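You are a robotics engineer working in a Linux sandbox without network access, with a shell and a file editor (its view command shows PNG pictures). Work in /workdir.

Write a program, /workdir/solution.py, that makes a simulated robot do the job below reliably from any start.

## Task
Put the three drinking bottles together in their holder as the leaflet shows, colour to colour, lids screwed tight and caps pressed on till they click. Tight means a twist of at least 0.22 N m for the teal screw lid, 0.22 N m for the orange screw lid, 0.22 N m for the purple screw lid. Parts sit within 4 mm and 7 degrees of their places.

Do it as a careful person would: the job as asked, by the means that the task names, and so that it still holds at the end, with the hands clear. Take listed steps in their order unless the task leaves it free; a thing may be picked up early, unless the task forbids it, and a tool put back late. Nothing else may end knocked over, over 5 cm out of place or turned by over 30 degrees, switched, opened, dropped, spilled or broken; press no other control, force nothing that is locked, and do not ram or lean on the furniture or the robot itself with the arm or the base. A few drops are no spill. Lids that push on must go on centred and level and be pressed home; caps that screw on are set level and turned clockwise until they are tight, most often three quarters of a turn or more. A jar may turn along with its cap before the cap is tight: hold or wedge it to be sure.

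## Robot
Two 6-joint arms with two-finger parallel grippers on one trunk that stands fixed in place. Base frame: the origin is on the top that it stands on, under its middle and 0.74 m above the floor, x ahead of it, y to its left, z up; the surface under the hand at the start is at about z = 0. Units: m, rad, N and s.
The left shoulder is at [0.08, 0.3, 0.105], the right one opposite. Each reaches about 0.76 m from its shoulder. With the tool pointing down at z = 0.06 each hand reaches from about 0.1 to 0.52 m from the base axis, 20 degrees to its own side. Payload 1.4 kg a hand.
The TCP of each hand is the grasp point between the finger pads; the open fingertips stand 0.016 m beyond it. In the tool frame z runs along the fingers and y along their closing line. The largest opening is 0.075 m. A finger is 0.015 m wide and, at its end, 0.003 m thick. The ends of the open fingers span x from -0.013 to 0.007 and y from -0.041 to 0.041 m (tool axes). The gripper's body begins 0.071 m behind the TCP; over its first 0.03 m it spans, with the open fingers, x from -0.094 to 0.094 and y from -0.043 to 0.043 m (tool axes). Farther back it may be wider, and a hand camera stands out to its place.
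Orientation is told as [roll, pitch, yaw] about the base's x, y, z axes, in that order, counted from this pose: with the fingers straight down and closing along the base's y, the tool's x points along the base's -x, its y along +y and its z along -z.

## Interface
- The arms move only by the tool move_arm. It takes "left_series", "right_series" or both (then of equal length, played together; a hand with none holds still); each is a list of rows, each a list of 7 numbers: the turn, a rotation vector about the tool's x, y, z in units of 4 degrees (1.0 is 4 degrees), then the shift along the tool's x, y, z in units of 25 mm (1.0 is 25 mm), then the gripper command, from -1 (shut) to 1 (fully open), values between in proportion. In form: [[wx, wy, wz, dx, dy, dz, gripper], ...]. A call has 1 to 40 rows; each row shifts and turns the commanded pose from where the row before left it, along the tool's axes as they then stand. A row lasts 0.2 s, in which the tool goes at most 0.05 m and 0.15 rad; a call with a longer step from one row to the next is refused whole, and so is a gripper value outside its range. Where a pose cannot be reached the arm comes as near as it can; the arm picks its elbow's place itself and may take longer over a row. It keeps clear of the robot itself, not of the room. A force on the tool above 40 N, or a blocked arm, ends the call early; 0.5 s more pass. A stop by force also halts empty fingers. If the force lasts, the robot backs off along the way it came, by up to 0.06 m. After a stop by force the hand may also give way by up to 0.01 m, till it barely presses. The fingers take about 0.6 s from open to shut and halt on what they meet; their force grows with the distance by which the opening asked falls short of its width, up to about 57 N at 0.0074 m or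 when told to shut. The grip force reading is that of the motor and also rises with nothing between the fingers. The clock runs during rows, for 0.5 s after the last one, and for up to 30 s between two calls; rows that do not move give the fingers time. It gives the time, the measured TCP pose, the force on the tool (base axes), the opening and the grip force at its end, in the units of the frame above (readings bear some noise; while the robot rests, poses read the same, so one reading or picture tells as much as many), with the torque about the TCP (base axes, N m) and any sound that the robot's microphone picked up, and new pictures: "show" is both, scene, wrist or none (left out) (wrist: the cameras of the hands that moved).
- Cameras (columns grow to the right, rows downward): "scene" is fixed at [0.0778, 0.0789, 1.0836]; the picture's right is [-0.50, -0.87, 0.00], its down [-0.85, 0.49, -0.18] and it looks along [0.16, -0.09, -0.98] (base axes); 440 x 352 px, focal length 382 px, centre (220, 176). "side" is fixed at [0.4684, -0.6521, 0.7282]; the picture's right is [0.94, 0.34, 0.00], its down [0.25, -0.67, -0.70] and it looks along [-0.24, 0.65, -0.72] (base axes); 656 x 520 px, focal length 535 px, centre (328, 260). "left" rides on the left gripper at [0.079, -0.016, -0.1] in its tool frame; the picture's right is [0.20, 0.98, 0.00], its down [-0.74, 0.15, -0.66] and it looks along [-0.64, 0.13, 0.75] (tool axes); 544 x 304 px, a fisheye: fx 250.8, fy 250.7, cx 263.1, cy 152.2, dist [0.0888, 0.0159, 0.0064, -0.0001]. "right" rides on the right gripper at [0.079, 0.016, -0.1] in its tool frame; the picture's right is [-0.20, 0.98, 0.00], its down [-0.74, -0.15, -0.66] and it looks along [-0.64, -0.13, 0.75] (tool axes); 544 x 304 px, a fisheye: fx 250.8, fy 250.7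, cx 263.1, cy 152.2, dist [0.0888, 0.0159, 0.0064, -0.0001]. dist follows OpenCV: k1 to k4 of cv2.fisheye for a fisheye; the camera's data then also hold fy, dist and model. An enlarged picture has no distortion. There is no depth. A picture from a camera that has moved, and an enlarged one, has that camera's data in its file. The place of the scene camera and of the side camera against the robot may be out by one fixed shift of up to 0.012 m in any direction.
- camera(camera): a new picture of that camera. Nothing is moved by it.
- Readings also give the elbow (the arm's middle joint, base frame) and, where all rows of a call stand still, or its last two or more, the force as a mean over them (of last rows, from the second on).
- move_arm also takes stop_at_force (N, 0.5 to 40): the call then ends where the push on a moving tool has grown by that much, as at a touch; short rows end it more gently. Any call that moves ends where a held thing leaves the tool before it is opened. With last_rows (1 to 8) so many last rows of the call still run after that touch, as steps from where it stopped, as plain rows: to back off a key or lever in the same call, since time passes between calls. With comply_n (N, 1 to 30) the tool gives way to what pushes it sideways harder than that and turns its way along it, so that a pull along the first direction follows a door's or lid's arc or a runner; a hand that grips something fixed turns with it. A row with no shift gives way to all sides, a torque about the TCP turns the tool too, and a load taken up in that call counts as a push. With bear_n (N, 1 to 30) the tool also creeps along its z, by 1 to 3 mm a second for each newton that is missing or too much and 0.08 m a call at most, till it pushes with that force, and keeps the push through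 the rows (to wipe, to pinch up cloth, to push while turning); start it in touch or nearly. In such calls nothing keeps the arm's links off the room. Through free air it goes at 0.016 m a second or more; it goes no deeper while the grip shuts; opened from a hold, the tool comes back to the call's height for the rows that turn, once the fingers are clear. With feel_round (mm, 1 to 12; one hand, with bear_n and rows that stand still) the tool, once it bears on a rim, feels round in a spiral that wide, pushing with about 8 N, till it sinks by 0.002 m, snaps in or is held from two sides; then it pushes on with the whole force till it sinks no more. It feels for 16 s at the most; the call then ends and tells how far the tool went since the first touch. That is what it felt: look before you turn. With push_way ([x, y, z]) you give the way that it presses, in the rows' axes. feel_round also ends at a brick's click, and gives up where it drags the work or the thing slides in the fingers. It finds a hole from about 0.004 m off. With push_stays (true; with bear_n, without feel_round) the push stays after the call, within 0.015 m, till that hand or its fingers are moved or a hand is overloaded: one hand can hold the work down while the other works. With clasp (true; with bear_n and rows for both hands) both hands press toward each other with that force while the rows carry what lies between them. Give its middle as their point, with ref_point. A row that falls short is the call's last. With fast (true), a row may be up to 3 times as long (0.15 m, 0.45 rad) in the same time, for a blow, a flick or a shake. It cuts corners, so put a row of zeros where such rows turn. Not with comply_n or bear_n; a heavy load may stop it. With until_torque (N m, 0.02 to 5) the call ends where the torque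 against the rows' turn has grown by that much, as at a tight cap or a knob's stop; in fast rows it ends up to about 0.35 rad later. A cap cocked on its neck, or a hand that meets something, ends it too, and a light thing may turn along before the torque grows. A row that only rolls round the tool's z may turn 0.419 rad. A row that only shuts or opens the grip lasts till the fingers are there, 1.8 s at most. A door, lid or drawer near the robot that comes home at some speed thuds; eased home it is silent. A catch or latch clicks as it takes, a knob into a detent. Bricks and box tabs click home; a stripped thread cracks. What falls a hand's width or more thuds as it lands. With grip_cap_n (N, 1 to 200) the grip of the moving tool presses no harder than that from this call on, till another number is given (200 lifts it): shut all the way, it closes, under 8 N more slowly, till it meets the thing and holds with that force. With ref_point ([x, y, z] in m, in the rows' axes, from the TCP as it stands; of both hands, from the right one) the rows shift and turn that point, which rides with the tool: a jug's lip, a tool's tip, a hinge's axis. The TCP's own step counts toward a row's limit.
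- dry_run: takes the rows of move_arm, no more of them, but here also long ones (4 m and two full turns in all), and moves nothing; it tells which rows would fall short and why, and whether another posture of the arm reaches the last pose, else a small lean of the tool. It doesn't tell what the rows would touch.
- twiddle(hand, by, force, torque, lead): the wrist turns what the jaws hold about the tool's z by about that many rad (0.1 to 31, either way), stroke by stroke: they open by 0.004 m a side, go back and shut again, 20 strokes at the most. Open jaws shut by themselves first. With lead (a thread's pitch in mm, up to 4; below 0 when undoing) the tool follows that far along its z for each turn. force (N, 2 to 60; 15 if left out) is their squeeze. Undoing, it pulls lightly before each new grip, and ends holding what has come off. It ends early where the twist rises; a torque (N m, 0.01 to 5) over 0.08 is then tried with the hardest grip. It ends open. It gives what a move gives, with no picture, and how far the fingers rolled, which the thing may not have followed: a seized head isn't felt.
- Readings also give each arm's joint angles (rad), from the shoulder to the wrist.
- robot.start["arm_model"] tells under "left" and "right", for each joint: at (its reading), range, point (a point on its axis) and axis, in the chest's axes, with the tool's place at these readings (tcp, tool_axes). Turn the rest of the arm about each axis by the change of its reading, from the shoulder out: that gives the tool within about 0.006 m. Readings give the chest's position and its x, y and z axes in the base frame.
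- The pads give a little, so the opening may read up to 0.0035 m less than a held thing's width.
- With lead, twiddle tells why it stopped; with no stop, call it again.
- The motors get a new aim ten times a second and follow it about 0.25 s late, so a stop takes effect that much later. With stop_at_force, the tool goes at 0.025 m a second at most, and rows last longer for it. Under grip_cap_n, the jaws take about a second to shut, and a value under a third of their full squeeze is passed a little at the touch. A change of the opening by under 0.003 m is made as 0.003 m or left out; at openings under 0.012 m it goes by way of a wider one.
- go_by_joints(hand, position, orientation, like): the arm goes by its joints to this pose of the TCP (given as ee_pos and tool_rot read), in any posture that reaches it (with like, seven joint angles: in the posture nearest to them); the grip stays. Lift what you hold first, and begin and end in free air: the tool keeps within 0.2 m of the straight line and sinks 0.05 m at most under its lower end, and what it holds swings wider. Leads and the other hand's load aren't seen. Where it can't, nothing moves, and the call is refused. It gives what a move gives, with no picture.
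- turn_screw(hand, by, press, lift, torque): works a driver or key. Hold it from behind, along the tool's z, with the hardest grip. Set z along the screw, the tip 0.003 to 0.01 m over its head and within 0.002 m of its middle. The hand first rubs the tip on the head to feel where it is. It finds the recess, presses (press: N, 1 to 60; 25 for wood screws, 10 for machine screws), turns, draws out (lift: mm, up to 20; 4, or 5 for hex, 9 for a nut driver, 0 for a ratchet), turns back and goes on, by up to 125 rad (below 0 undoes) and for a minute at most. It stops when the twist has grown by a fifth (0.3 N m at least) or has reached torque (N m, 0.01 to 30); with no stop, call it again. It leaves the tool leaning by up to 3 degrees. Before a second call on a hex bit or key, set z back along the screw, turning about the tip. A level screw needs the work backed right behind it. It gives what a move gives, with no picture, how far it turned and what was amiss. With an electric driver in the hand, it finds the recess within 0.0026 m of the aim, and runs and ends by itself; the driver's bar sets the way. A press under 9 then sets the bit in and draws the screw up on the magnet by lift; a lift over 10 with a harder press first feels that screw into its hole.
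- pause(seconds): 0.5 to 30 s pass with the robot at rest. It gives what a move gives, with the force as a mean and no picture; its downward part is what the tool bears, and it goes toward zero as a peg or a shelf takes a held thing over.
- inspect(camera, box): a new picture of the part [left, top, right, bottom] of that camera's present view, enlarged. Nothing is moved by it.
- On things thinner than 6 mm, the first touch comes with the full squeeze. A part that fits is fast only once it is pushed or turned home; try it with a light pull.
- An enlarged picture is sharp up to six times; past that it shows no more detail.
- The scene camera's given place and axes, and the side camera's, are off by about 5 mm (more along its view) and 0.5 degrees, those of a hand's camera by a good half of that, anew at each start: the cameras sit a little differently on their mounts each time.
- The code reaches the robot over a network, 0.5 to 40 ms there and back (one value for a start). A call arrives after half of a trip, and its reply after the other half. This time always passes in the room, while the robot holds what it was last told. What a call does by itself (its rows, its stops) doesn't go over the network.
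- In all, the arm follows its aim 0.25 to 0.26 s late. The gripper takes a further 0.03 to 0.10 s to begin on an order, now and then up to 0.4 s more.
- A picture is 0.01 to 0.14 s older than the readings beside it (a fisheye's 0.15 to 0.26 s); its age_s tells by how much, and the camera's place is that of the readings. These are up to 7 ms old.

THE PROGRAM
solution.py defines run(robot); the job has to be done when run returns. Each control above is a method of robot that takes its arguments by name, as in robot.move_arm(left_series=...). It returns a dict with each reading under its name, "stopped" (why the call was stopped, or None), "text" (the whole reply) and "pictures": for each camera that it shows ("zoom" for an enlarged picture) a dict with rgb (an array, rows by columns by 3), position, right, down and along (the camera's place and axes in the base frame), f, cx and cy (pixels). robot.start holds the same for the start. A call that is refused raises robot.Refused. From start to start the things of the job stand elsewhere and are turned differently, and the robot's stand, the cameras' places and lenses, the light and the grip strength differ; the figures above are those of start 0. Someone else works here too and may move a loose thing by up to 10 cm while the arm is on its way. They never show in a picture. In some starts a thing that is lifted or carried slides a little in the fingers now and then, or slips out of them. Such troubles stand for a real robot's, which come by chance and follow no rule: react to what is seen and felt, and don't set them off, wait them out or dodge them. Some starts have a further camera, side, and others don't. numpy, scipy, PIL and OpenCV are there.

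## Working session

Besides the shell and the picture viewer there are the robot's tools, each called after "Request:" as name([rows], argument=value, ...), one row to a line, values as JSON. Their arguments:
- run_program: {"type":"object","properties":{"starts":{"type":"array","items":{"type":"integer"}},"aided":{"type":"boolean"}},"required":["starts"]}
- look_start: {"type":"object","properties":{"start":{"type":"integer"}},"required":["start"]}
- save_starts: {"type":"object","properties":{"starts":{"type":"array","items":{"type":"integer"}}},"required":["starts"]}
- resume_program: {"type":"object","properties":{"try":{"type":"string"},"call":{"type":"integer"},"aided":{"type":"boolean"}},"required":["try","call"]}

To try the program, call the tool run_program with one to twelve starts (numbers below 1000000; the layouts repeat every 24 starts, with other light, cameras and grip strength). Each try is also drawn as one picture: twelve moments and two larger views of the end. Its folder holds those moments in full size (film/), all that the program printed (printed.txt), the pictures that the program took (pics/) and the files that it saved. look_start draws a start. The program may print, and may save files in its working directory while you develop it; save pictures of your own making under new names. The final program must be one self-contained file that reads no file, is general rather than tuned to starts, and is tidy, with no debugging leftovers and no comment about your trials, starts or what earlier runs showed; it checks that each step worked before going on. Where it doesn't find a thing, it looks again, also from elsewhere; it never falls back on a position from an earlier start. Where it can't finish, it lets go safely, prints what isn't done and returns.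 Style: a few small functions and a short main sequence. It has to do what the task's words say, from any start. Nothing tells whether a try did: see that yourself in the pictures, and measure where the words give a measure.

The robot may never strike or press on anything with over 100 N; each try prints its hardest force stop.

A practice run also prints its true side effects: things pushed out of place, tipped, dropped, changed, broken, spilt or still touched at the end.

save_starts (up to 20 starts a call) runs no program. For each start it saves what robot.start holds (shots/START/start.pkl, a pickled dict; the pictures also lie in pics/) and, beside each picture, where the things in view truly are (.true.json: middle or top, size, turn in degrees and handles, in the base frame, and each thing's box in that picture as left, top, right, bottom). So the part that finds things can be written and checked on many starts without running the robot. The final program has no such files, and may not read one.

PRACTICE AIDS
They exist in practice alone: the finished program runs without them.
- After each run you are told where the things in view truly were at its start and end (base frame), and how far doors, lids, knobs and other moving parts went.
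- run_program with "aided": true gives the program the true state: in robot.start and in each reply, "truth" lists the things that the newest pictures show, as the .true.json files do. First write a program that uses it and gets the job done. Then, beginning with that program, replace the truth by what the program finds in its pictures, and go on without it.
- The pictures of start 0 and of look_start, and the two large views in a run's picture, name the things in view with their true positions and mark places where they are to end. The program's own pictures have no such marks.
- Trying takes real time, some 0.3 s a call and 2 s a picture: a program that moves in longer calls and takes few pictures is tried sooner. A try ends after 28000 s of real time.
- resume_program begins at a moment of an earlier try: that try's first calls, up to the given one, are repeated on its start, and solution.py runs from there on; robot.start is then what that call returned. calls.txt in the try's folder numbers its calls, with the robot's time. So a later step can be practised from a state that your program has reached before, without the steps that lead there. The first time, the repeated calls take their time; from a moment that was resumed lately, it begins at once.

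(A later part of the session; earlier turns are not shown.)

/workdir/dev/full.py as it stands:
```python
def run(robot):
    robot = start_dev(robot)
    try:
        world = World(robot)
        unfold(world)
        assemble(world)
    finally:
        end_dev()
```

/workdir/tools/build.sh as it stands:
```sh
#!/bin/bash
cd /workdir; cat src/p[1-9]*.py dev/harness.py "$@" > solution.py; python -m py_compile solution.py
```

```bash
cd /workdir && cat src/p6*.py src/p7*.py
```

```text
# ---------------------------------------------------------------------------------------------- the world

BOARD, OVER_ALL = 0.008, 0.17
SURE, LOST = 0.28, -0.05


class World:
    """The robot and all that is known of the table."""

    def __init__(self, robot):
        self.robot, self.belief, self.random = robot, Belief(), np.random.default_rng(0)
        self.arms = [Arm(self.belief, robot, name) for name in ("left", "right")]
        self.scene = Frame(self.belief, frame_of(robot.start["pictures"]["scene"]), spread(8, 0.5))
        self.holder, self.fixtures = Thing(self.belief, "holder"), []
        self.parts = {kind: [Thing(self.belief, kind, None if kind in ("basket", "straw") else colour)
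                             for colour in COLOURS] for kind in SEATS}
        self.places, before = {}, [None] * len(COLOURS)
        for kind, seat in SEATS.items():
            seats = self.parts.get(seat.on, [self.holder] * len(COLOURS))
            self.places[kind] = before = [Place(kind, *each) for each in zip(COLOURS, seats, before)]
        self.needed = [self.holder, *itertools.chain(*self.parts.values())]
        self.things = self.needed + [Thing(self.belief, "cup") for _ in COLOURS]
        self.table = np.array([[-0.04, -0.7], [0.72, 0.85]])
        self.floor, self.walls, self.shelf, self.upset = OVER_ALL, np.array([0.5, 0.5]), np.array([1, 0, 2]), False

    def other(self, arm):
        return self.arms[arm is self.arms[0]]

    def obstacles(self):
        return [thing for thing in self.things if thing.found] + self.fixtures

    def overview(self):
        """The scene camera's picture, put together from nine enlarged ones."""
        first = self.robot.start["pictures"]["scene"]
        height, width = first["rgb"].shape[:2]
        tiles = [[self.robot.inspect(camera="scene", box=[j * width / 3, i * height / 3, (j + 1) * width / 3,
                                                          (i + 1) * height / 3])["pictures"]["zoom"]["rgb"]
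                  for j in range(3)] for i in range(3)]
        rgb = np.vstack([np.hstack([cv2.resize(tile, (width, height)) for tile in row]) for row in tiles])
        return View(self, {"rgb": rgb, **{k: 3 * first[k] for k in ("f", "cx", "cy")}}, self.scene, pose())

    def wide_view(self, arm):
        picture = self.robot.camera(camera=arm.name)["pictures"][arm.name]
        return View(self, picture, arm.camera, inv(arm.reading @ arm.mount) @ frame_of(picture))

    def close_view(self, arm, points):
        """A picture enlarged round some points, from a hand's camera or, with no arm, from the scene camera."""
        name, camera = (arm.name, arm.camera) if arm else ("scene", self.scene)
        whole = View(self, self.robot.start["pictures"][name], camera, pose())
        pixels = np.clip(whole.pixels(points), 0, whole.size)
        half = np.clip(np.ptp(pixels, axis=0).max() / 2 + 15, 45, 150) * np.ones(2) if arm else whole.size / 12
        middle = np.clip((pixels.max(0) + pixels.min(0)) / 2, half, whole.size - half)
        picture = self.robot.inspect(camera=name, box=np.r_[middle - half, middle + half].tolist())["pictures"]["zoom"]
        return View(self, picture, camera, inv(arm.reading @ arm.mount) @ frame_of(picture) if arm else pose())

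    def follow_things(self, view, first=()):
        """Track the known things in a picture, and return those that show."""
        rest = sorted((t for t in self.things if t not in first), key=lambda t: t.paint in ("white", "dark"))
        return [t for t in [*first, *rest] if t.found and (regain if t in first else track)(view, t)]

    def drop_doubtful(self):
        for thing in self.things:
            thing.found = thing.found and (thing.trust > LOST or thing.parent is not None)

    def take_in(self, view):
        """Track the known things in a picture and search it for the missing ones."""
        self.follow_things(view)
        self.drop_doubtful()
        if not all(thing.found for thing in self.needed):
            search(view, [self.holder])
            self.mark_out()
            for paint in (*COLOURS, "white", "dark"):
                search(view, [thing for thing in self.things if thing.paint == paint], self.upset)

    def look_at(self, arm, things, points=None):
        """Close looks from the hand's camera and from the scene camera; the things that either one shows."""
        if points is None:
            points = np.vstack([thing.hull() for thing in things])
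        return {thing for eye in (arm, None) for thing in self.follow_things(self.close_view(eye, points), things)}

    def lose(self, part):
        """Forget where a part is; it may have fallen and lie in any way."""
        part.attach(None)
        part.found, self.upset = False, True

    def mark_out(self):
        """The workplace is laid out round the holder: the table, the walls, the shelf's edge and the fixtures."""
        if self.holder.found and not self.fixtures:
            x, y, _ = self.holder.middle()
            self.table = np.array([[-0.04, y - 0.57], [x + 0.38, y + 0.6]])
            self.walls, self.shelf = np.array([x + 0.39, y + 0.6]), np.array([x + 0.155, 0, 0.81])
            for kind, T in (("leaflet", pose([x + 0.284, y, 0.126]) @ spin(Y, -59.6 * DEG)),
                            ("next workplace", pose([x + 0.17, y - 0.77, 0]))):
                self.fixtures.append(Thing(self.belief, kind))
                self.fixtures[-1].local = T


def park(world, *arms):
    for arm in arms:
        travel(world, arm, arm.parked)


def move_to_see(world, points, weights):
    """Bring the camera of either hand to where it sees most of these weighted points; returns that arm."""
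    choices = []
    for arm in world.arms:
        q = world.random.uniform([-1.9, -0.8, 0.6, 0, -1.1, -1.6], [1.9, 1.3, 2.7, 1.45, 1.1, 1.6], (2500, 6))
        eyes = arm.tool_at(q) @ arm.mount
        q, eyes = (a[(eyes[:, 2, 2] < -0.35) & (eyes[:, 2, 3] > OVER_ALL + 0.04)] for a in (q, eyes))
        x, y, z = np.moveaxis(carry(inv(eyes), points), -1, 0)
        distance = np.sqrt(x * x + y * y + z * z)
        steep = eyes[:, 2, 3, None] / distance
        worth = weights * (np.abs(x) < 0.8 * z) * (np.abs(y + 0.25 * z) < 0.27 * z) \
            * np.exp(-((distance - 0.3) / 0.25) ** 2 - ((steep - 0.75) / 0.25) ** 2)
        best = np.argsort(-worth.sum(1))[:40]
        other = world.other(arm)
        balls = np.vstack([POSTS, np.c_[other.balls(other.parked, WIDE)]])
        for k in best[clearance(world, arm, q[best], arm.width, arm.carried()) > 0.02][:12]:
            seen = in_sight(world, eyes[k, :3, 3], points, balls)
            choices.append((worth[k] @ seen * (1 - 0.04 * norm(q[k] - arm.q)), arm, q[k]))
    for _, arm, q in sorted(choices, key=lambda choice: -choice[0]):
        with contextlib.suppress(Trouble):
            park(world, world.other(arm))
            travel(world, arm, q)
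            return arm
    raise Trouble("no place to look from")


def examine(world, thing):
    """Look closely at a thing from above and, if doubt remains, with a hand's camera. True if it shows."""
    thing.looks += 1
    shown = world.follow_things(world.close_view(None, thing.hull()), [thing])
    if thing not in shown or thing.trust < SURE:
        arm = move_to_see(world, thing.middle()[None] + thing.shape.reach * Z, 1)
        shown += world.follow_things(world.close_view(arm, thing.hull()), [thing])
    world.drop_doubtful()
    return thing in shown


def survey(world):
    """Look, from above and then with the hands' cameras, until the place of every part is sure."""
    park(world, *world.arms)
    for thing in world.things:
        if not thing.parent:
            thing.jolt(1)
    world.floor, view = OVER_ALL, world.overview()
    world.take_in(view)
    world.bare = bare_table(view)
    cells = grid(*(np.arange(a, b, 0.02) for a, b in zip(*world.table)), [0.03])
    unseen = 1 - 0.8 * view.shows(cells)
    for _ in range(30):
        doubtful = [t for t in world.needed if t.found and t.trust < SURE and t.looks < 3 and not t.parent]
        if doubtful:
            examine(world, min(doubtful, key=lambda t: t.trust))
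        elif not all(thing.found for thing in world.needed):
            view = world.wide_view(move_to_see(world, cells, unseen))
            world.take_in(view)
            unseen *= 1 - 0.8 * view.shows(cells) * (norm(cells - view.eye, axis=1) < 0.55)
        else:
            break
    park(world, *world.arms)
    world.floor = BOARD


def bare_table(view):
    """Points on the table, each with the radius within which the picture shows no board or other thing."""
    xs, ys = (np.arange(a, b, 0.01) for a, b in zip(*view.world.table))
    cells = grid(xs, ys, [0])
    plain = view.shows(cells) & (view.sample(view.paints["white"], view.pixels(cells)) > 250)
    room = cv2.distanceTransform(np.pad(plain.reshape(len(xs), -1), 1).astype(np.uint8), cv2.DIST_L2, 5)
    return cells, 0.01 * room[1:-1, 1:-1].ravel()


# ---------------------------------------------------------------------------------------------- grasps

# For each part: the heights on its axis at which it may be held, best first; how far short of the axis
# the TCP may stay; and its least and most width there.
Hold = collections.namedtuple("Hold", "heights short least most")
HOLDS = {"bottle": Hold((0.078, 0.06, 0.04, 0.018, 0.107), (0, 0.007), 0.047, 0.058),
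         "basket": Hold((0.069, 0.04), (0, 0.007), 0.0406, 0.0476),
         "lid": Hold((0.021, 0.028, 0.012), (0, 0.007), 0.057, 0.057),
         "straw": Hold((0.145, 0.137), (0, 0.007, 0.0115), 0.014, 0.014),
         "cap": Hold((0.023, 0.029, 0.013), (0, 0.007), 0.039, 0.039)}
SPINS = spin(Z, around(48))
STAND_OFF, LIFT = 0.06, 0.06
CAP_PUSH, LID_PUSH = 16, 34


def opening_for(part):
    return HOLDS[part.kind].most + 0.014


def grips_on(arm, part):
    """Poses of the tool in the part's axes, with the fingers across it, and how much each is disliked."""
    hold = HOLDS[part.kind]
    rank, tilt, short = grid(range(len(hold.heights)), np.arange(-180, 180, 10) * DEG, hold.short).T
    grips = slide(Z, np.take(hold.heights, rank.astype(int))) @ spin(Y, np.pi - tilt) @ slide(Z, -short)
    hand = arm.links[-1][1]
    free = (part.shape.distance(carry(grips, hand[:, :3])) - hand[:, 3]).min(1) > 8 * MM
    return grips[free], (((tilt - 30 * DEG) / (60 * DEG)) ** 2 / 2 + 0.3 * rank ** 1.5 + 90 * short)[free]


def hold_costs(world, arm, part, T, grips, rise, force=0):
    """For each spin of the part at pose T and each grip, the cost of holding it there and above; inf if that fails."""
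    tool = (T @ SPINS)[:, None] @ grips
    q = arm.joints_for(np.array([tool, tool @ slide(Z, -STAND_OFF), slide(Z, rise / 2) @ tool, slide(Z, rise) @ tool]))
    room, costs = slack(q).min(0), np.full(tool.shape[:2], np.inf)
    floor = np.clip(T[2, 3] + T[2, :3] @ part.shape.middle - resting_height(part.shape, T[2, 2]) + BOARD / 2, 0, BOARD)
    tips = tool[..., 2, 3] + 0.016 * tool[..., 2, 2] - np.abs(tool[..., 2, 1]) * opening_for(part) / 2
    able = (room > 0.03) & (tips > floor) & (tool[..., 2, 2] < 0.2)
    if able.any():
        gap = clearance(world, arm, q[:, able], opening_for(part), skip=[part], floor=floor).min(0)
        cramped = 4 * np.maximum(0, 1 - gap / 0.015) ** 2 + np.maximum(0, 3 - gap / MM) + (tips[able] < BOARD + 3 * MM)
        bent = np.abs(q[0, able, 4:]) @ [0.25, 0.1] + np.maximum(0, 1 - room[able] / 0.15) ** 2
        give = arm.give(q[0, able], force)
        costs[able] = np.where((gap > -2 * MM) & (give < 1), cramped + bent + give ** 2, np.inf)
    return costs


def seat_costs(world, part, place, arm, grips):
    """The same at a part's place, where the hand's camera or else the scene camera should see it go in."""
    seat, foot, eye = SEATS[part.kind], inv(grips @ arm.mount)[:, :3, 3], world.scene.pose()[:3, 3]
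    costs = hold_costs(world, arm, part, place.pose(seat.leave), grips, seat.clear + 0.03 - seat.leave,
                       CAP_PUSH * (part.kind == "cap"))
    blind = np.abs(np.arctan2(foot[:, 1], foot[:, 2])) > 0.55 + part.shape.radius / norm(foot, axis=1)
    blind = blind & np.isfinite(costs)
    if blind.any():
        centres, radii = arm.balls(arm.joints_for(((place.pose(seat.fit) @ SPINS)[:, None] @ grips)[blind]), 0.02)
        rays = unit(carry(place.pose(seat.fit), 0.02 * radial(around(8))) - eye)
        beside = norm(centres - eye, axis=-1, keepdims=True) ** 2 - ((centres - eye) @ rays.T) ** 2
        costs[blind] += 3 * (beside < (radii[:, None] + 5 * MM) ** 2).any(1).mean(1)
    return costs


def table_costs(world, part, T, arm, grips):
    return hold_costs(world, arm, part, T, grips, LIFT)


Take = collections.namedtuple("Take", "cost arm grip")


def cheapest(choices, default=(np.inf, None, None)):
    return min(choices, key=lambda choice: choice[0], default=default)


def ways_to_take(world, part, T):
    """For each arm that can take a part from a pose, the costs and the grips; mishaps shuffle them."""
    ways = []
    for arm in world.arms:
        grips, dislike = grips_on(arm, part)
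        costs = table_costs(world, part, T, arm, grips)
        costs += dislike + min(part.mishaps, 3) * world.random.random(costs.shape[1:])
        able = np.isfinite(costs.min(0))
        if able.any():
            ways.append(Take(costs.min(0)[able], arm, (SPINS[costs.argmin(0)] @ grips)[able]))
    return ways


def best_take(ways, end_costs):
    """The cheapest of these ways, given what an arm's grips cost at the other end."""
    totals = [way.cost + end_costs(way.arm, way.grip).min(0) for way in ways]
    return Take(*cheapest((total.min(), way.arm, way.grip[total.argmin()]) for way, total in zip(ways, totals)))


def stopovers(world, part):
    """Poses on the bare table in which a part may be put down, each with the fear that it rolls away."""
    (cells, room), random = world.bare, np.random.default_rng(part.mishaps)
    near = (cells[:, 0] > 0.1) & (cells[:, 0] < 0.5) & (np.abs(cells[:, 1]) < 0.5) & (room > 0.025)
    for cell in random.permutation(cells[near])[:400]:
        lean = random.choice({"basket": (0, 86), "straw": (90,)}.get(part.kind, (0, 90))) * DEG
        T = pose(cell + (resting_height(part.shape, np.cos(lean)) - BOARD / 2) * Z) \
            @ spin(Z, random.uniform(0, 2 * np.pi)) @ spin(Y, lean) @ pose(-part.shape.middle)
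        hull = carry(T, part.shape.hull()[:, :3])
        beneath = cdist(carry(T, np.outer((0, 0.5, 1), Z * part.shape.height))[:, :2], cells[:, :2]).argmin(1)
        if room[beneath].min() > 0.02 and all(t.shape.bulk(carry(inv(t.pose()), hull)).min() > 0.02
                                              for t in world.obstacles() if t is not part):
            yield T, 2 * (lean > 0)


def plan_stopover(world, part, ways, place):
    """A stopover from which a part can go on to its place, if it has one: the cost, the first take and the pose."""
    best, tried = (np.inf, None, None), 0
    for T, fear in stopovers(world, part):
        take = best_take(ways, functools.partial(table_costs, world, part, T))
        cost = take.cost + fear
        if place and cost + 1 < best[0]:
            cost += best_take(ways_to_take(world, part, T), functools.partial(seat_costs, world, part, place)).cost
            best = cheapest([best, (cost, take, T)])
        elif not place:
            best = cheapest([best, (cost, take, T)])
        tried += 1 + 4 * np.isfinite(best[0])
        if tried > 150:
            break
    return best


def plan_stroke(world, lid):
    """The arm, and the tool's poses in the bottle's axes, for the best clockwise stroke on a lid."""
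    grips = slide(Z, SEATS["lid"].height + 0.026) @ spin(Y, np.pi - np.arange(0, 41, 5) * DEG)
    best = (0, None, None)
    for arm in world.arms:
        worth = np.maximum(1 - hold_costs(world, arm, lid, lid.parent.pose(), grips, 0, LID_PUSH) / 2.5, -100)
        runs = np.cumsum([np.roll(worth, k, 0) for k in range(26)], 0)
        length, first, grip = np.unravel_index(runs.argmax(), runs.shape)
        if length >= 3 and runs.max() > best[0]:
            best = runs.max(), arm, SPINS[first - np.arange(length + 1)] @ grips[grip]
    if best[1] is None:
        raise Trouble(f"no room to turn the {lid.name}")
    return best[1:]
```

```bash
cd /workdir && cat src/p8*.py src/p9*.py; tools/build.sh dev/full.py; wc solution.py
```

```text
# ---------------------------------------------------------------------------------------------- handling

def reach_for(world, arm, part, anchor, grip):
    """Bring the open fingers round a part, with two looks on the way; the grip is given in the anchor's axes."""
    planned = anchor.pose()
    arm.set_fingers(opening_for(part))
    travel(world, arm, arm.joints_for(planned @ grip @ slide(Z, -STAND_OFF)))
    for back in (0.025, 0):
        shown = part in world.look_at(arm, [part])
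        if not shown or any(t.found and t.trust < LOST and not t.parent for t in world.needed):
            part.doubt()
            raise Trouble(f"the {part.name} or a thing beside it does not show where it was")
        goal = spun_like(anchor.pose(), planned) @ grip
        if arm.glide(goal @ slide(Z, -back)):
            raise Trouble(f"the hand met something on its way to the {part.name}")
    arm.settle_on(goal)


def close_on(arm, part):
    arm.set_fingers(0)
    note("width", arm.width, arm.reply[f"{arm.name}_finger_force"])
    if not HOLDS[part.kind].least - 8 * MM < arm.width < HOLDS[part.kind].most + 5 * MM:
        part.doubt()
        raise Trouble(f"the fingers closed to {arm.width / MM:.0f} mm on the {part.name}")


def pick(world, arm, part, grip):
    """Grip a part and lift it. From then on it rides with the tool, centred between the fingers."""
    reach_for(world, arm, part, part, grip)
    close_on(arm, part)
    if part.shape is SHAPES["sleeved straw"]:
        sleeve = Thing(world.belief, "sleeve")
        sleeve.reset(part.pose(), spread(1, 1))
        part.shape, sleeve.found, sleeve.trust = SHAPES["straw"], True, SURE
        world.things.append(sleeve)
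    held = inv(arm.tool.pose()) @ part.pose()
    centre = carry(held, inv(held)[2, 3] * Z[None])[0]
    held = pose(centre * [1, 0, 1], np.cross(held[:3, 2], held[:3, 2] * [1, 0, 1])) @ pose(-centre) @ held
    part.reset(held, spread(0, 0), arm.tool)
    part.loosen_in(arm.tool.pose(), spread([2, 0.6, 2], [1.5, 2.5, 1.5]))
    arm.load = part
    carry_to(arm, slide(Z, LIFT) @ part.pose())


def holds(arm):
    return arm.width > HOLDS[arm.load.kind].least - 9 * MM


def carry_to(arm, T, **options):
    """Move the held part along a straight line to a pose."""
    stopped = arm.glide(spun_like(T, arm.load.pose()) @ inv(arm.load.local), **options)
    if not holds(arm):
        raise Trouble(f"the {arm.load.name} slipped out of the fingers")
    if stopped:
        raise Trouble(f"the {arm.load.name} met something: {stopped}")


def bring_over(world, arm, T, costs, rise):
    """Carry the held part to a point over a pose, turned as the costs favour."""
    travel(world, arm, arm.joints_for(slide(Z, rise) @ T @ SPINS[costs.argmin()] @ inv(arm.load.local)))


def misfit(part, T):
    """How far a part is beside and above a pose, and how far it leans from it."""
    here = inv(T) @ part.pose()
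    return norm(here[:2, 3]), here[2, 3], angle_between(here[:3, 2], Z)


def watch(world, arm, *others):
    """Look at the held part, which may have slid in the fingers, and at what lies round its foot."""
    part = arm.load
    part.jolt(0.5)
    shown = world.look_at(arm, [part, *others], part.pose()[:3, 3] + 0.04 * grid(*[(-1, 1)] * 3))
    if part not in shown:
        part.jolt(10)
        shown = world.look_at(arm, [part, *others])
    if part not in shown:
        raise Trouble(f"the {part.name} does not show in the fingers")
    return shown


def line_up(world, arm, place, height, tolerance):
    """Hold the part about that high over its place, and correct and look until it is centred and level."""
    part = arm.load
    for _ in range(5):
        for sink in np.linspace(3 * MM, 0, 5):
            carry_to(arm, place.pose(height + sink))
            beside, above, _ = misfit(part, place.pose())
            if beside < 0.7 * tolerance and above < height + 5 * MM:
                break
        watch(world, arm, place.seat)
        beside, above, lean = misfit(part, place.pose())
        note("line up", np.array([beside / MM, above / MM, lean / DEG]))
        if beside < tolerance and lean < 1.2 * DEG:
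            return


def ease_in(arm, place, height):
    """Lower the held part to a height over its place in small steps, each of which centres it anew."""
    for _ in range(7):
        above = misfit(arm.load, place.pose())[1]
        if above > height + MM:
            carry_to(arm, place.pose(max(above - 3 * MM, height - MM)))


def touch_down(arm, T):
    """Lower the held part a little beyond a pose, so that it bears lightly on what it meets, and ease off."""
    carry_to(arm, slide(Z, -6 * MM) @ T, push=downward(0), spacing=0.012)
    arm.follow([arm.q], push=downward(0))


def insert(world, arm, place):
    """Line the held part up with its place and lower it in; where it lands on the rim, try anew."""
    part, seat, heights = arm.load, place.seat, SEATS[arm.load.kind]
    seat.jolt(0.5)
    seat.trust = SURE
    if seat not in watch(world, arm, seat) and seat.trust < SURE / 2:
        seat.doubt()
        raise Trouble(f"the {seat.name} does not show where it was")
    if heights.clear - heights.fit > 8 * MM:
        line_up(world, arm, place, heights.clear + 6 * MM, 2.5 * MM)
    trial = max(heights.fit - 0.01, heights.leave + MM * (part.kind == "cap"))
    for _ in range(4):
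        line_up(world, arm, place, heights.fit + 4 * MM, heights.play)
        ease_in(arm, place, trial)
        seat.jolt(0.5)
        watch(world, arm, seat)
        beside, above, lean = misfit(part, place.pose())
        note("trial", np.array([beside / MM, above / MM, lean / DEG]), truth_of(part.kind))
        if above < (heights.fit + trial) / 2:
            return touch_down(arm, place.pose(heights.leave))
    raise Trouble(f"the {part.name} does not go in")


def open_and_leave(arm):
    arm.set_fingers(arm.gape)
    arm.glide(arm.tool.pose() @ slide(Z, -STAND_OFF))


def let_go(arm, local, parent=None):
    """Open the fingers and back away along them; the part is expected to settle at that pose."""
    part, arm.load = arm.load, None
    part.reset(local, spread([1.5, 1.5, 3], 1.5), parent)
    open_and_leave(arm)


def confirm(world, arm, place, highest):
    """See that the part which the hand has left sits at its place; if not, it counts as loose again."""
    part = place.part
    world.holder.jolt(1)
    shown = part in world.look_at(arm, [part, place.seat]) or any(examine(world, part) for _ in range(3))
    beside, above, lean = misfit(part, place.pose())
    note("confirm", part.name, shown, np.array([beside / MM, above / MM, lean / DEG]), truth_of(part.kind))
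    if not shown or beside > 4 * MM or above > highest or lean > 6 * DEG:
        place.part = None
        part.attach(None) if shown else world.lose(part)
        raise Trouble(f"the {part.name} does not sit at its place")


def set_aside(world, arm, place):
    """Put the held part down on the bare table, where a new grip can take it on to its place."""
    part, grip = arm.load, inv(arm.load.local)[None]
    T = plan_stopover(world, part, [Take(0, arm, grip)], place)[2]
    if T is None:
        part.mishaps += 1
        raise Trouble(f"no place to put the {part.name} down")
    note("set aside", T[:3, 2:].T)
    bring_over(world, arm, T, table_costs(world, part, T, arm, grip), LIFT)
    with contextlib.suppress(Trouble):
        watch(world, arm)
    carry_to(arm, slide(Z, 8 * MM) @ T)
    touch_down(arm, T)
    let_go(arm, part.pose())
    part.doubt()


def draw_back(world, arm):
    """After trouble, give up a load that has slipped, and leave a tight spot."""
    slipped = arm.load and not holds(arm)
    if slipped:
        world.lose(arm.load)
        arm.load = None
    if not arm.load:
        arm.set_fingers(arm.gape)
    for _ in range(5):
        if clearance(world, arm, arm.q[None], arm.width, arm.carried())[0] < PATH_MARGIN:
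            here = arm.tool.pose()
            arm.glide(slide(Z, 0.03) @ here if arm.load or slipped else here @ slide(Z, -0.03))


# ---------------------------------------------------------------------------------------------- fastening

TIGHT, FREE_TURNS, MOST_TURNS = 0.3, 2.3, 7


def twist_once(arm, path, push):
    """One clockwise stroke under a push; returns the twist at its end, by the torque read and the wrist's lag."""
    stopped = arm.follow(path, push=downward(push), rest=2)
    lag = Rotation.from_matrix((arm.reading @ inv(arm.frames(path[-1])[-1]))[:3, :3]).as_rotvec()[2]
    twist = (arm.reply[f"{arm.name}_torque"][2] + STIFFNESS[-1] * lag) / 2
    arm.follow([arm.q] if stopped else path[-1:], push=downward(0))
    if stopped:
        raise Trouble(f"the stroke was stopped: {stopped}")
    return twist


def screw_tight(world, place):
    """Turn a lid stroke by stroke till the twist stays high; a firm push keeps the bottle from turning along."""
    lid, bottle = place.part, place.seat
    arm, stroke = plan_stroke(world, lid)
    note("stroke", arm.name, len(stroke), stroke[0][:3, 2])
    reach_for(world, arm, lid, bottle, stroke[0])
    poses, twists = bottle.pose() @ stroke, [0]
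    path = arm.joints_for(poses)
    for turns in np.arange(0, MOST_TURNS, (len(stroke) - 1) / len(SPINS)):
        close_on(arm, lid)
        twists.append(twist_once(arm, path, LID_PUSH if turns > FREE_TURNS or max(twists) > TIGHT / 2 else 8))
        note("twist", round(turns, 2), round(twists[-1], 3))
        if min(twists[-2:]) > TIGHT:
            break
        arm.set_fingers(arm.gape)
        arm.follow(path[::-1])
        arm.settle_on(poses[0])
    lid.reset(place.local @ slide(Z, 2 * MM), spread([1, 1, 4], 1), bottle)
    open_and_leave(arm)
    confirm(world, arm, place, highest=8 * MM)
    if min(twists[-2:]) < TIGHT or misfit(lid, place.pose())[1] > 3 * MM:
        raise Trouble(f"the {lid.name} is not tight")


def press_home(arm):
    """Press the gripped cap down, harder each time, as far as the arm allows. True if it clicks."""
    q = arm.q
    for force in (CAP_PUSH, 22, 30):
        if "snap" not in arm.sounds and (force == CAP_PUSH or arm.give(q, force) < 1):
            arm.follow(np.linspace(q, arm.strained(q, downward(force)), 5)[1:], rest=2, push=downward(0))
            arm.follow([q], push=downward(0))
    return "snap" in arm.sounds


def press_again(world, place):
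    """Grip a cap that has not clicked with the arm that can press hardest there, and press it home."""
    cap = place.part
    _, arm, grip = best_take(ways_to_take(world, cap, cap.pose()),
                             lambda arm, grips: hold_costs(world, arm, cap, cap.pose(), grips, 0, 22))
    if arm is None:
        raise Trouble(f"no room to press the {cap.name}")
    reach_for(world, arm, cap, cap, grip)
    arm.sounds = ""
    close_on(arm, cap)
    clicked = press_home(arm)
    open_and_leave(arm)
    confirm(world, arm, place, highest=4 * MM)
    if not clicked:
        raise Trouble(f"the {cap.name} does not click")


# ---------------------------------------------------------------------------------------------- the job

MOST_TRIES = 14


def suits(part, place):
    return part.found and part.colour in (None, place.colour) and not isinstance(part.parent, Thing)


def plan_fetch(world, kind, places):
    """The part that is easiest to bring to one of the places, by a stopover if need be, and how to take it."""
    ways = {part: ways_to_take(world, part, part.pose()) for part in world.parts[kind]
            if any(suits(part, place) for place in places)}
    pairs = [(part, place) for part in ways for place in places if ways[part] and suits(part, place)]
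    takes = [best_take(ways[part], functools.partial(seat_costs, world, part, place)) for part, place in pairs]
    best = cheapest((take.cost, take, part) for take, (part, _) in zip(takes, pairs))
    for part, place in pairs:
        if best[0] > min(way.cost.min() for way in ways[part]) + 6:
            cost, take, _ = plan_stopover(world, part, ways[part], place)
            best = cheapest([best, (cost + 1, take, part)])
    if not np.isfinite(best[0]):
        raise Trouble(f"no {kind} is to be seen and reached")
    note("plan", best[2].name, best[0], best[1].arm.name, best[1].grip[:3, 2:].T.ravel(), best[2].pose()[:3, 2:].T.ravel())
    return best[1:]


def fetch(world, kind, places):
    take, part = plan_fetch(world, kind, places)
    try:
        pick(world, take.arm, part, take.grip)
    except Trouble:
        part.mishaps += 1
        raise
    return take.arm


def deliver(world, arm, places):
    """Put the held part in the best of its places, or down for a new grip if this one suits none."""
    part, seat = arm.load, SEATS[arm.load.kind]
    choices = [(seat_costs(world, part, place, arm, inv(part.local)[None]), place) for place in places if suits(part, place)]
    costs, place = min(choices, key=lambda choice: choice[0].min())
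    if not np.isfinite(costs.min()) or part.mishaps % 3 == 2:
        set_aside(world, arm, place)
        part.mishaps += 1
        return
    costs += min(part.mishaps, 3) * world.random.random(costs.shape)
    part.mishaps += 1
    bring_over(world, arm, place.pose(), costs, seat.clear + 0.03)
    arm.sounds = ""
    insert(world, arm, place)
    fast = press_home(arm) if part.kind == "cap" else part.kind != "lid"
    place.part, rest = part, seat.leave * (part.kind == "lid")
    let_go(arm, place.local @ slide(Z, rest), place.seat)
    confirm(world, arm, place, highest=rest + 3.5 * MM)
    place.done = fast


def advance(world, kind, places):
    """Do the next thing for one step of the leaflet: fasten a part that is in place, or bring the next one."""
    survey(world)
    placed = next((place for place in places if place.part), None)
    if placed:
        {"lid": screw_tight, "cap": press_again}.get(kind, lambda *_: None)(world, placed)
        placed.done = True
    else:
        deliver(world, next((arm for arm in world.arms if arm.load), None) or fetch(world, kind, places), places)


def attempt(world, action, *arguments):
    """Run an action; after trouble, bring the hands into the clear. True if there was none."""
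    try:
        action(world, *arguments)
        return True
    except (Trouble, world.robot.Refused) as trouble:
        print(f"Trouble: {trouble}.")
        note("TROUBLE", trouble)
    for arm in world.arms:
        with contextlib.suppress(Trouble, world.robot.Refused):
            draw_back(world, arm)
    return False


def clear_hands(world):
    for arm in world.arms:
        if arm.load:
            set_aside(world, arm, None)
    park(world, *world.arms)


def unfold(world):
    for arm in world.arms:
        stops = [arm.q, arm.q - 0.6 * np.eye(6)[1], arm.parked * [0, 1, 1, 1, 1, 1], arm.parked]
        arm.follow(np.vstack([arm.sweep(a, b, 0.04) for a, b in zip(stops, stops[1:])]))


def assemble(world):
    """Go through the leaflet's steps; a second round takes up what could not be done at first."""
    for kind, places in 2 * list(world.places.items()):
        for _ in range(MOST_TRIES):
            if any(place.is_open() for place in places):
                checkpoint(world, f"{kind}_{len(ROBOT.log) - 1 + ROBOT.base}")
                attempt(world, advance, kind, [place for place in places if place.is_open()])
        any(attempt(world, clear_hands) for _ in range(3))
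    undone = [place.name for places in world.places.values() for place in places if not place.done]
    print("Not done: " + ", ".join(undone) if undone else "All three bottles are put together.")
 1765 11245 88232 solution.py
```

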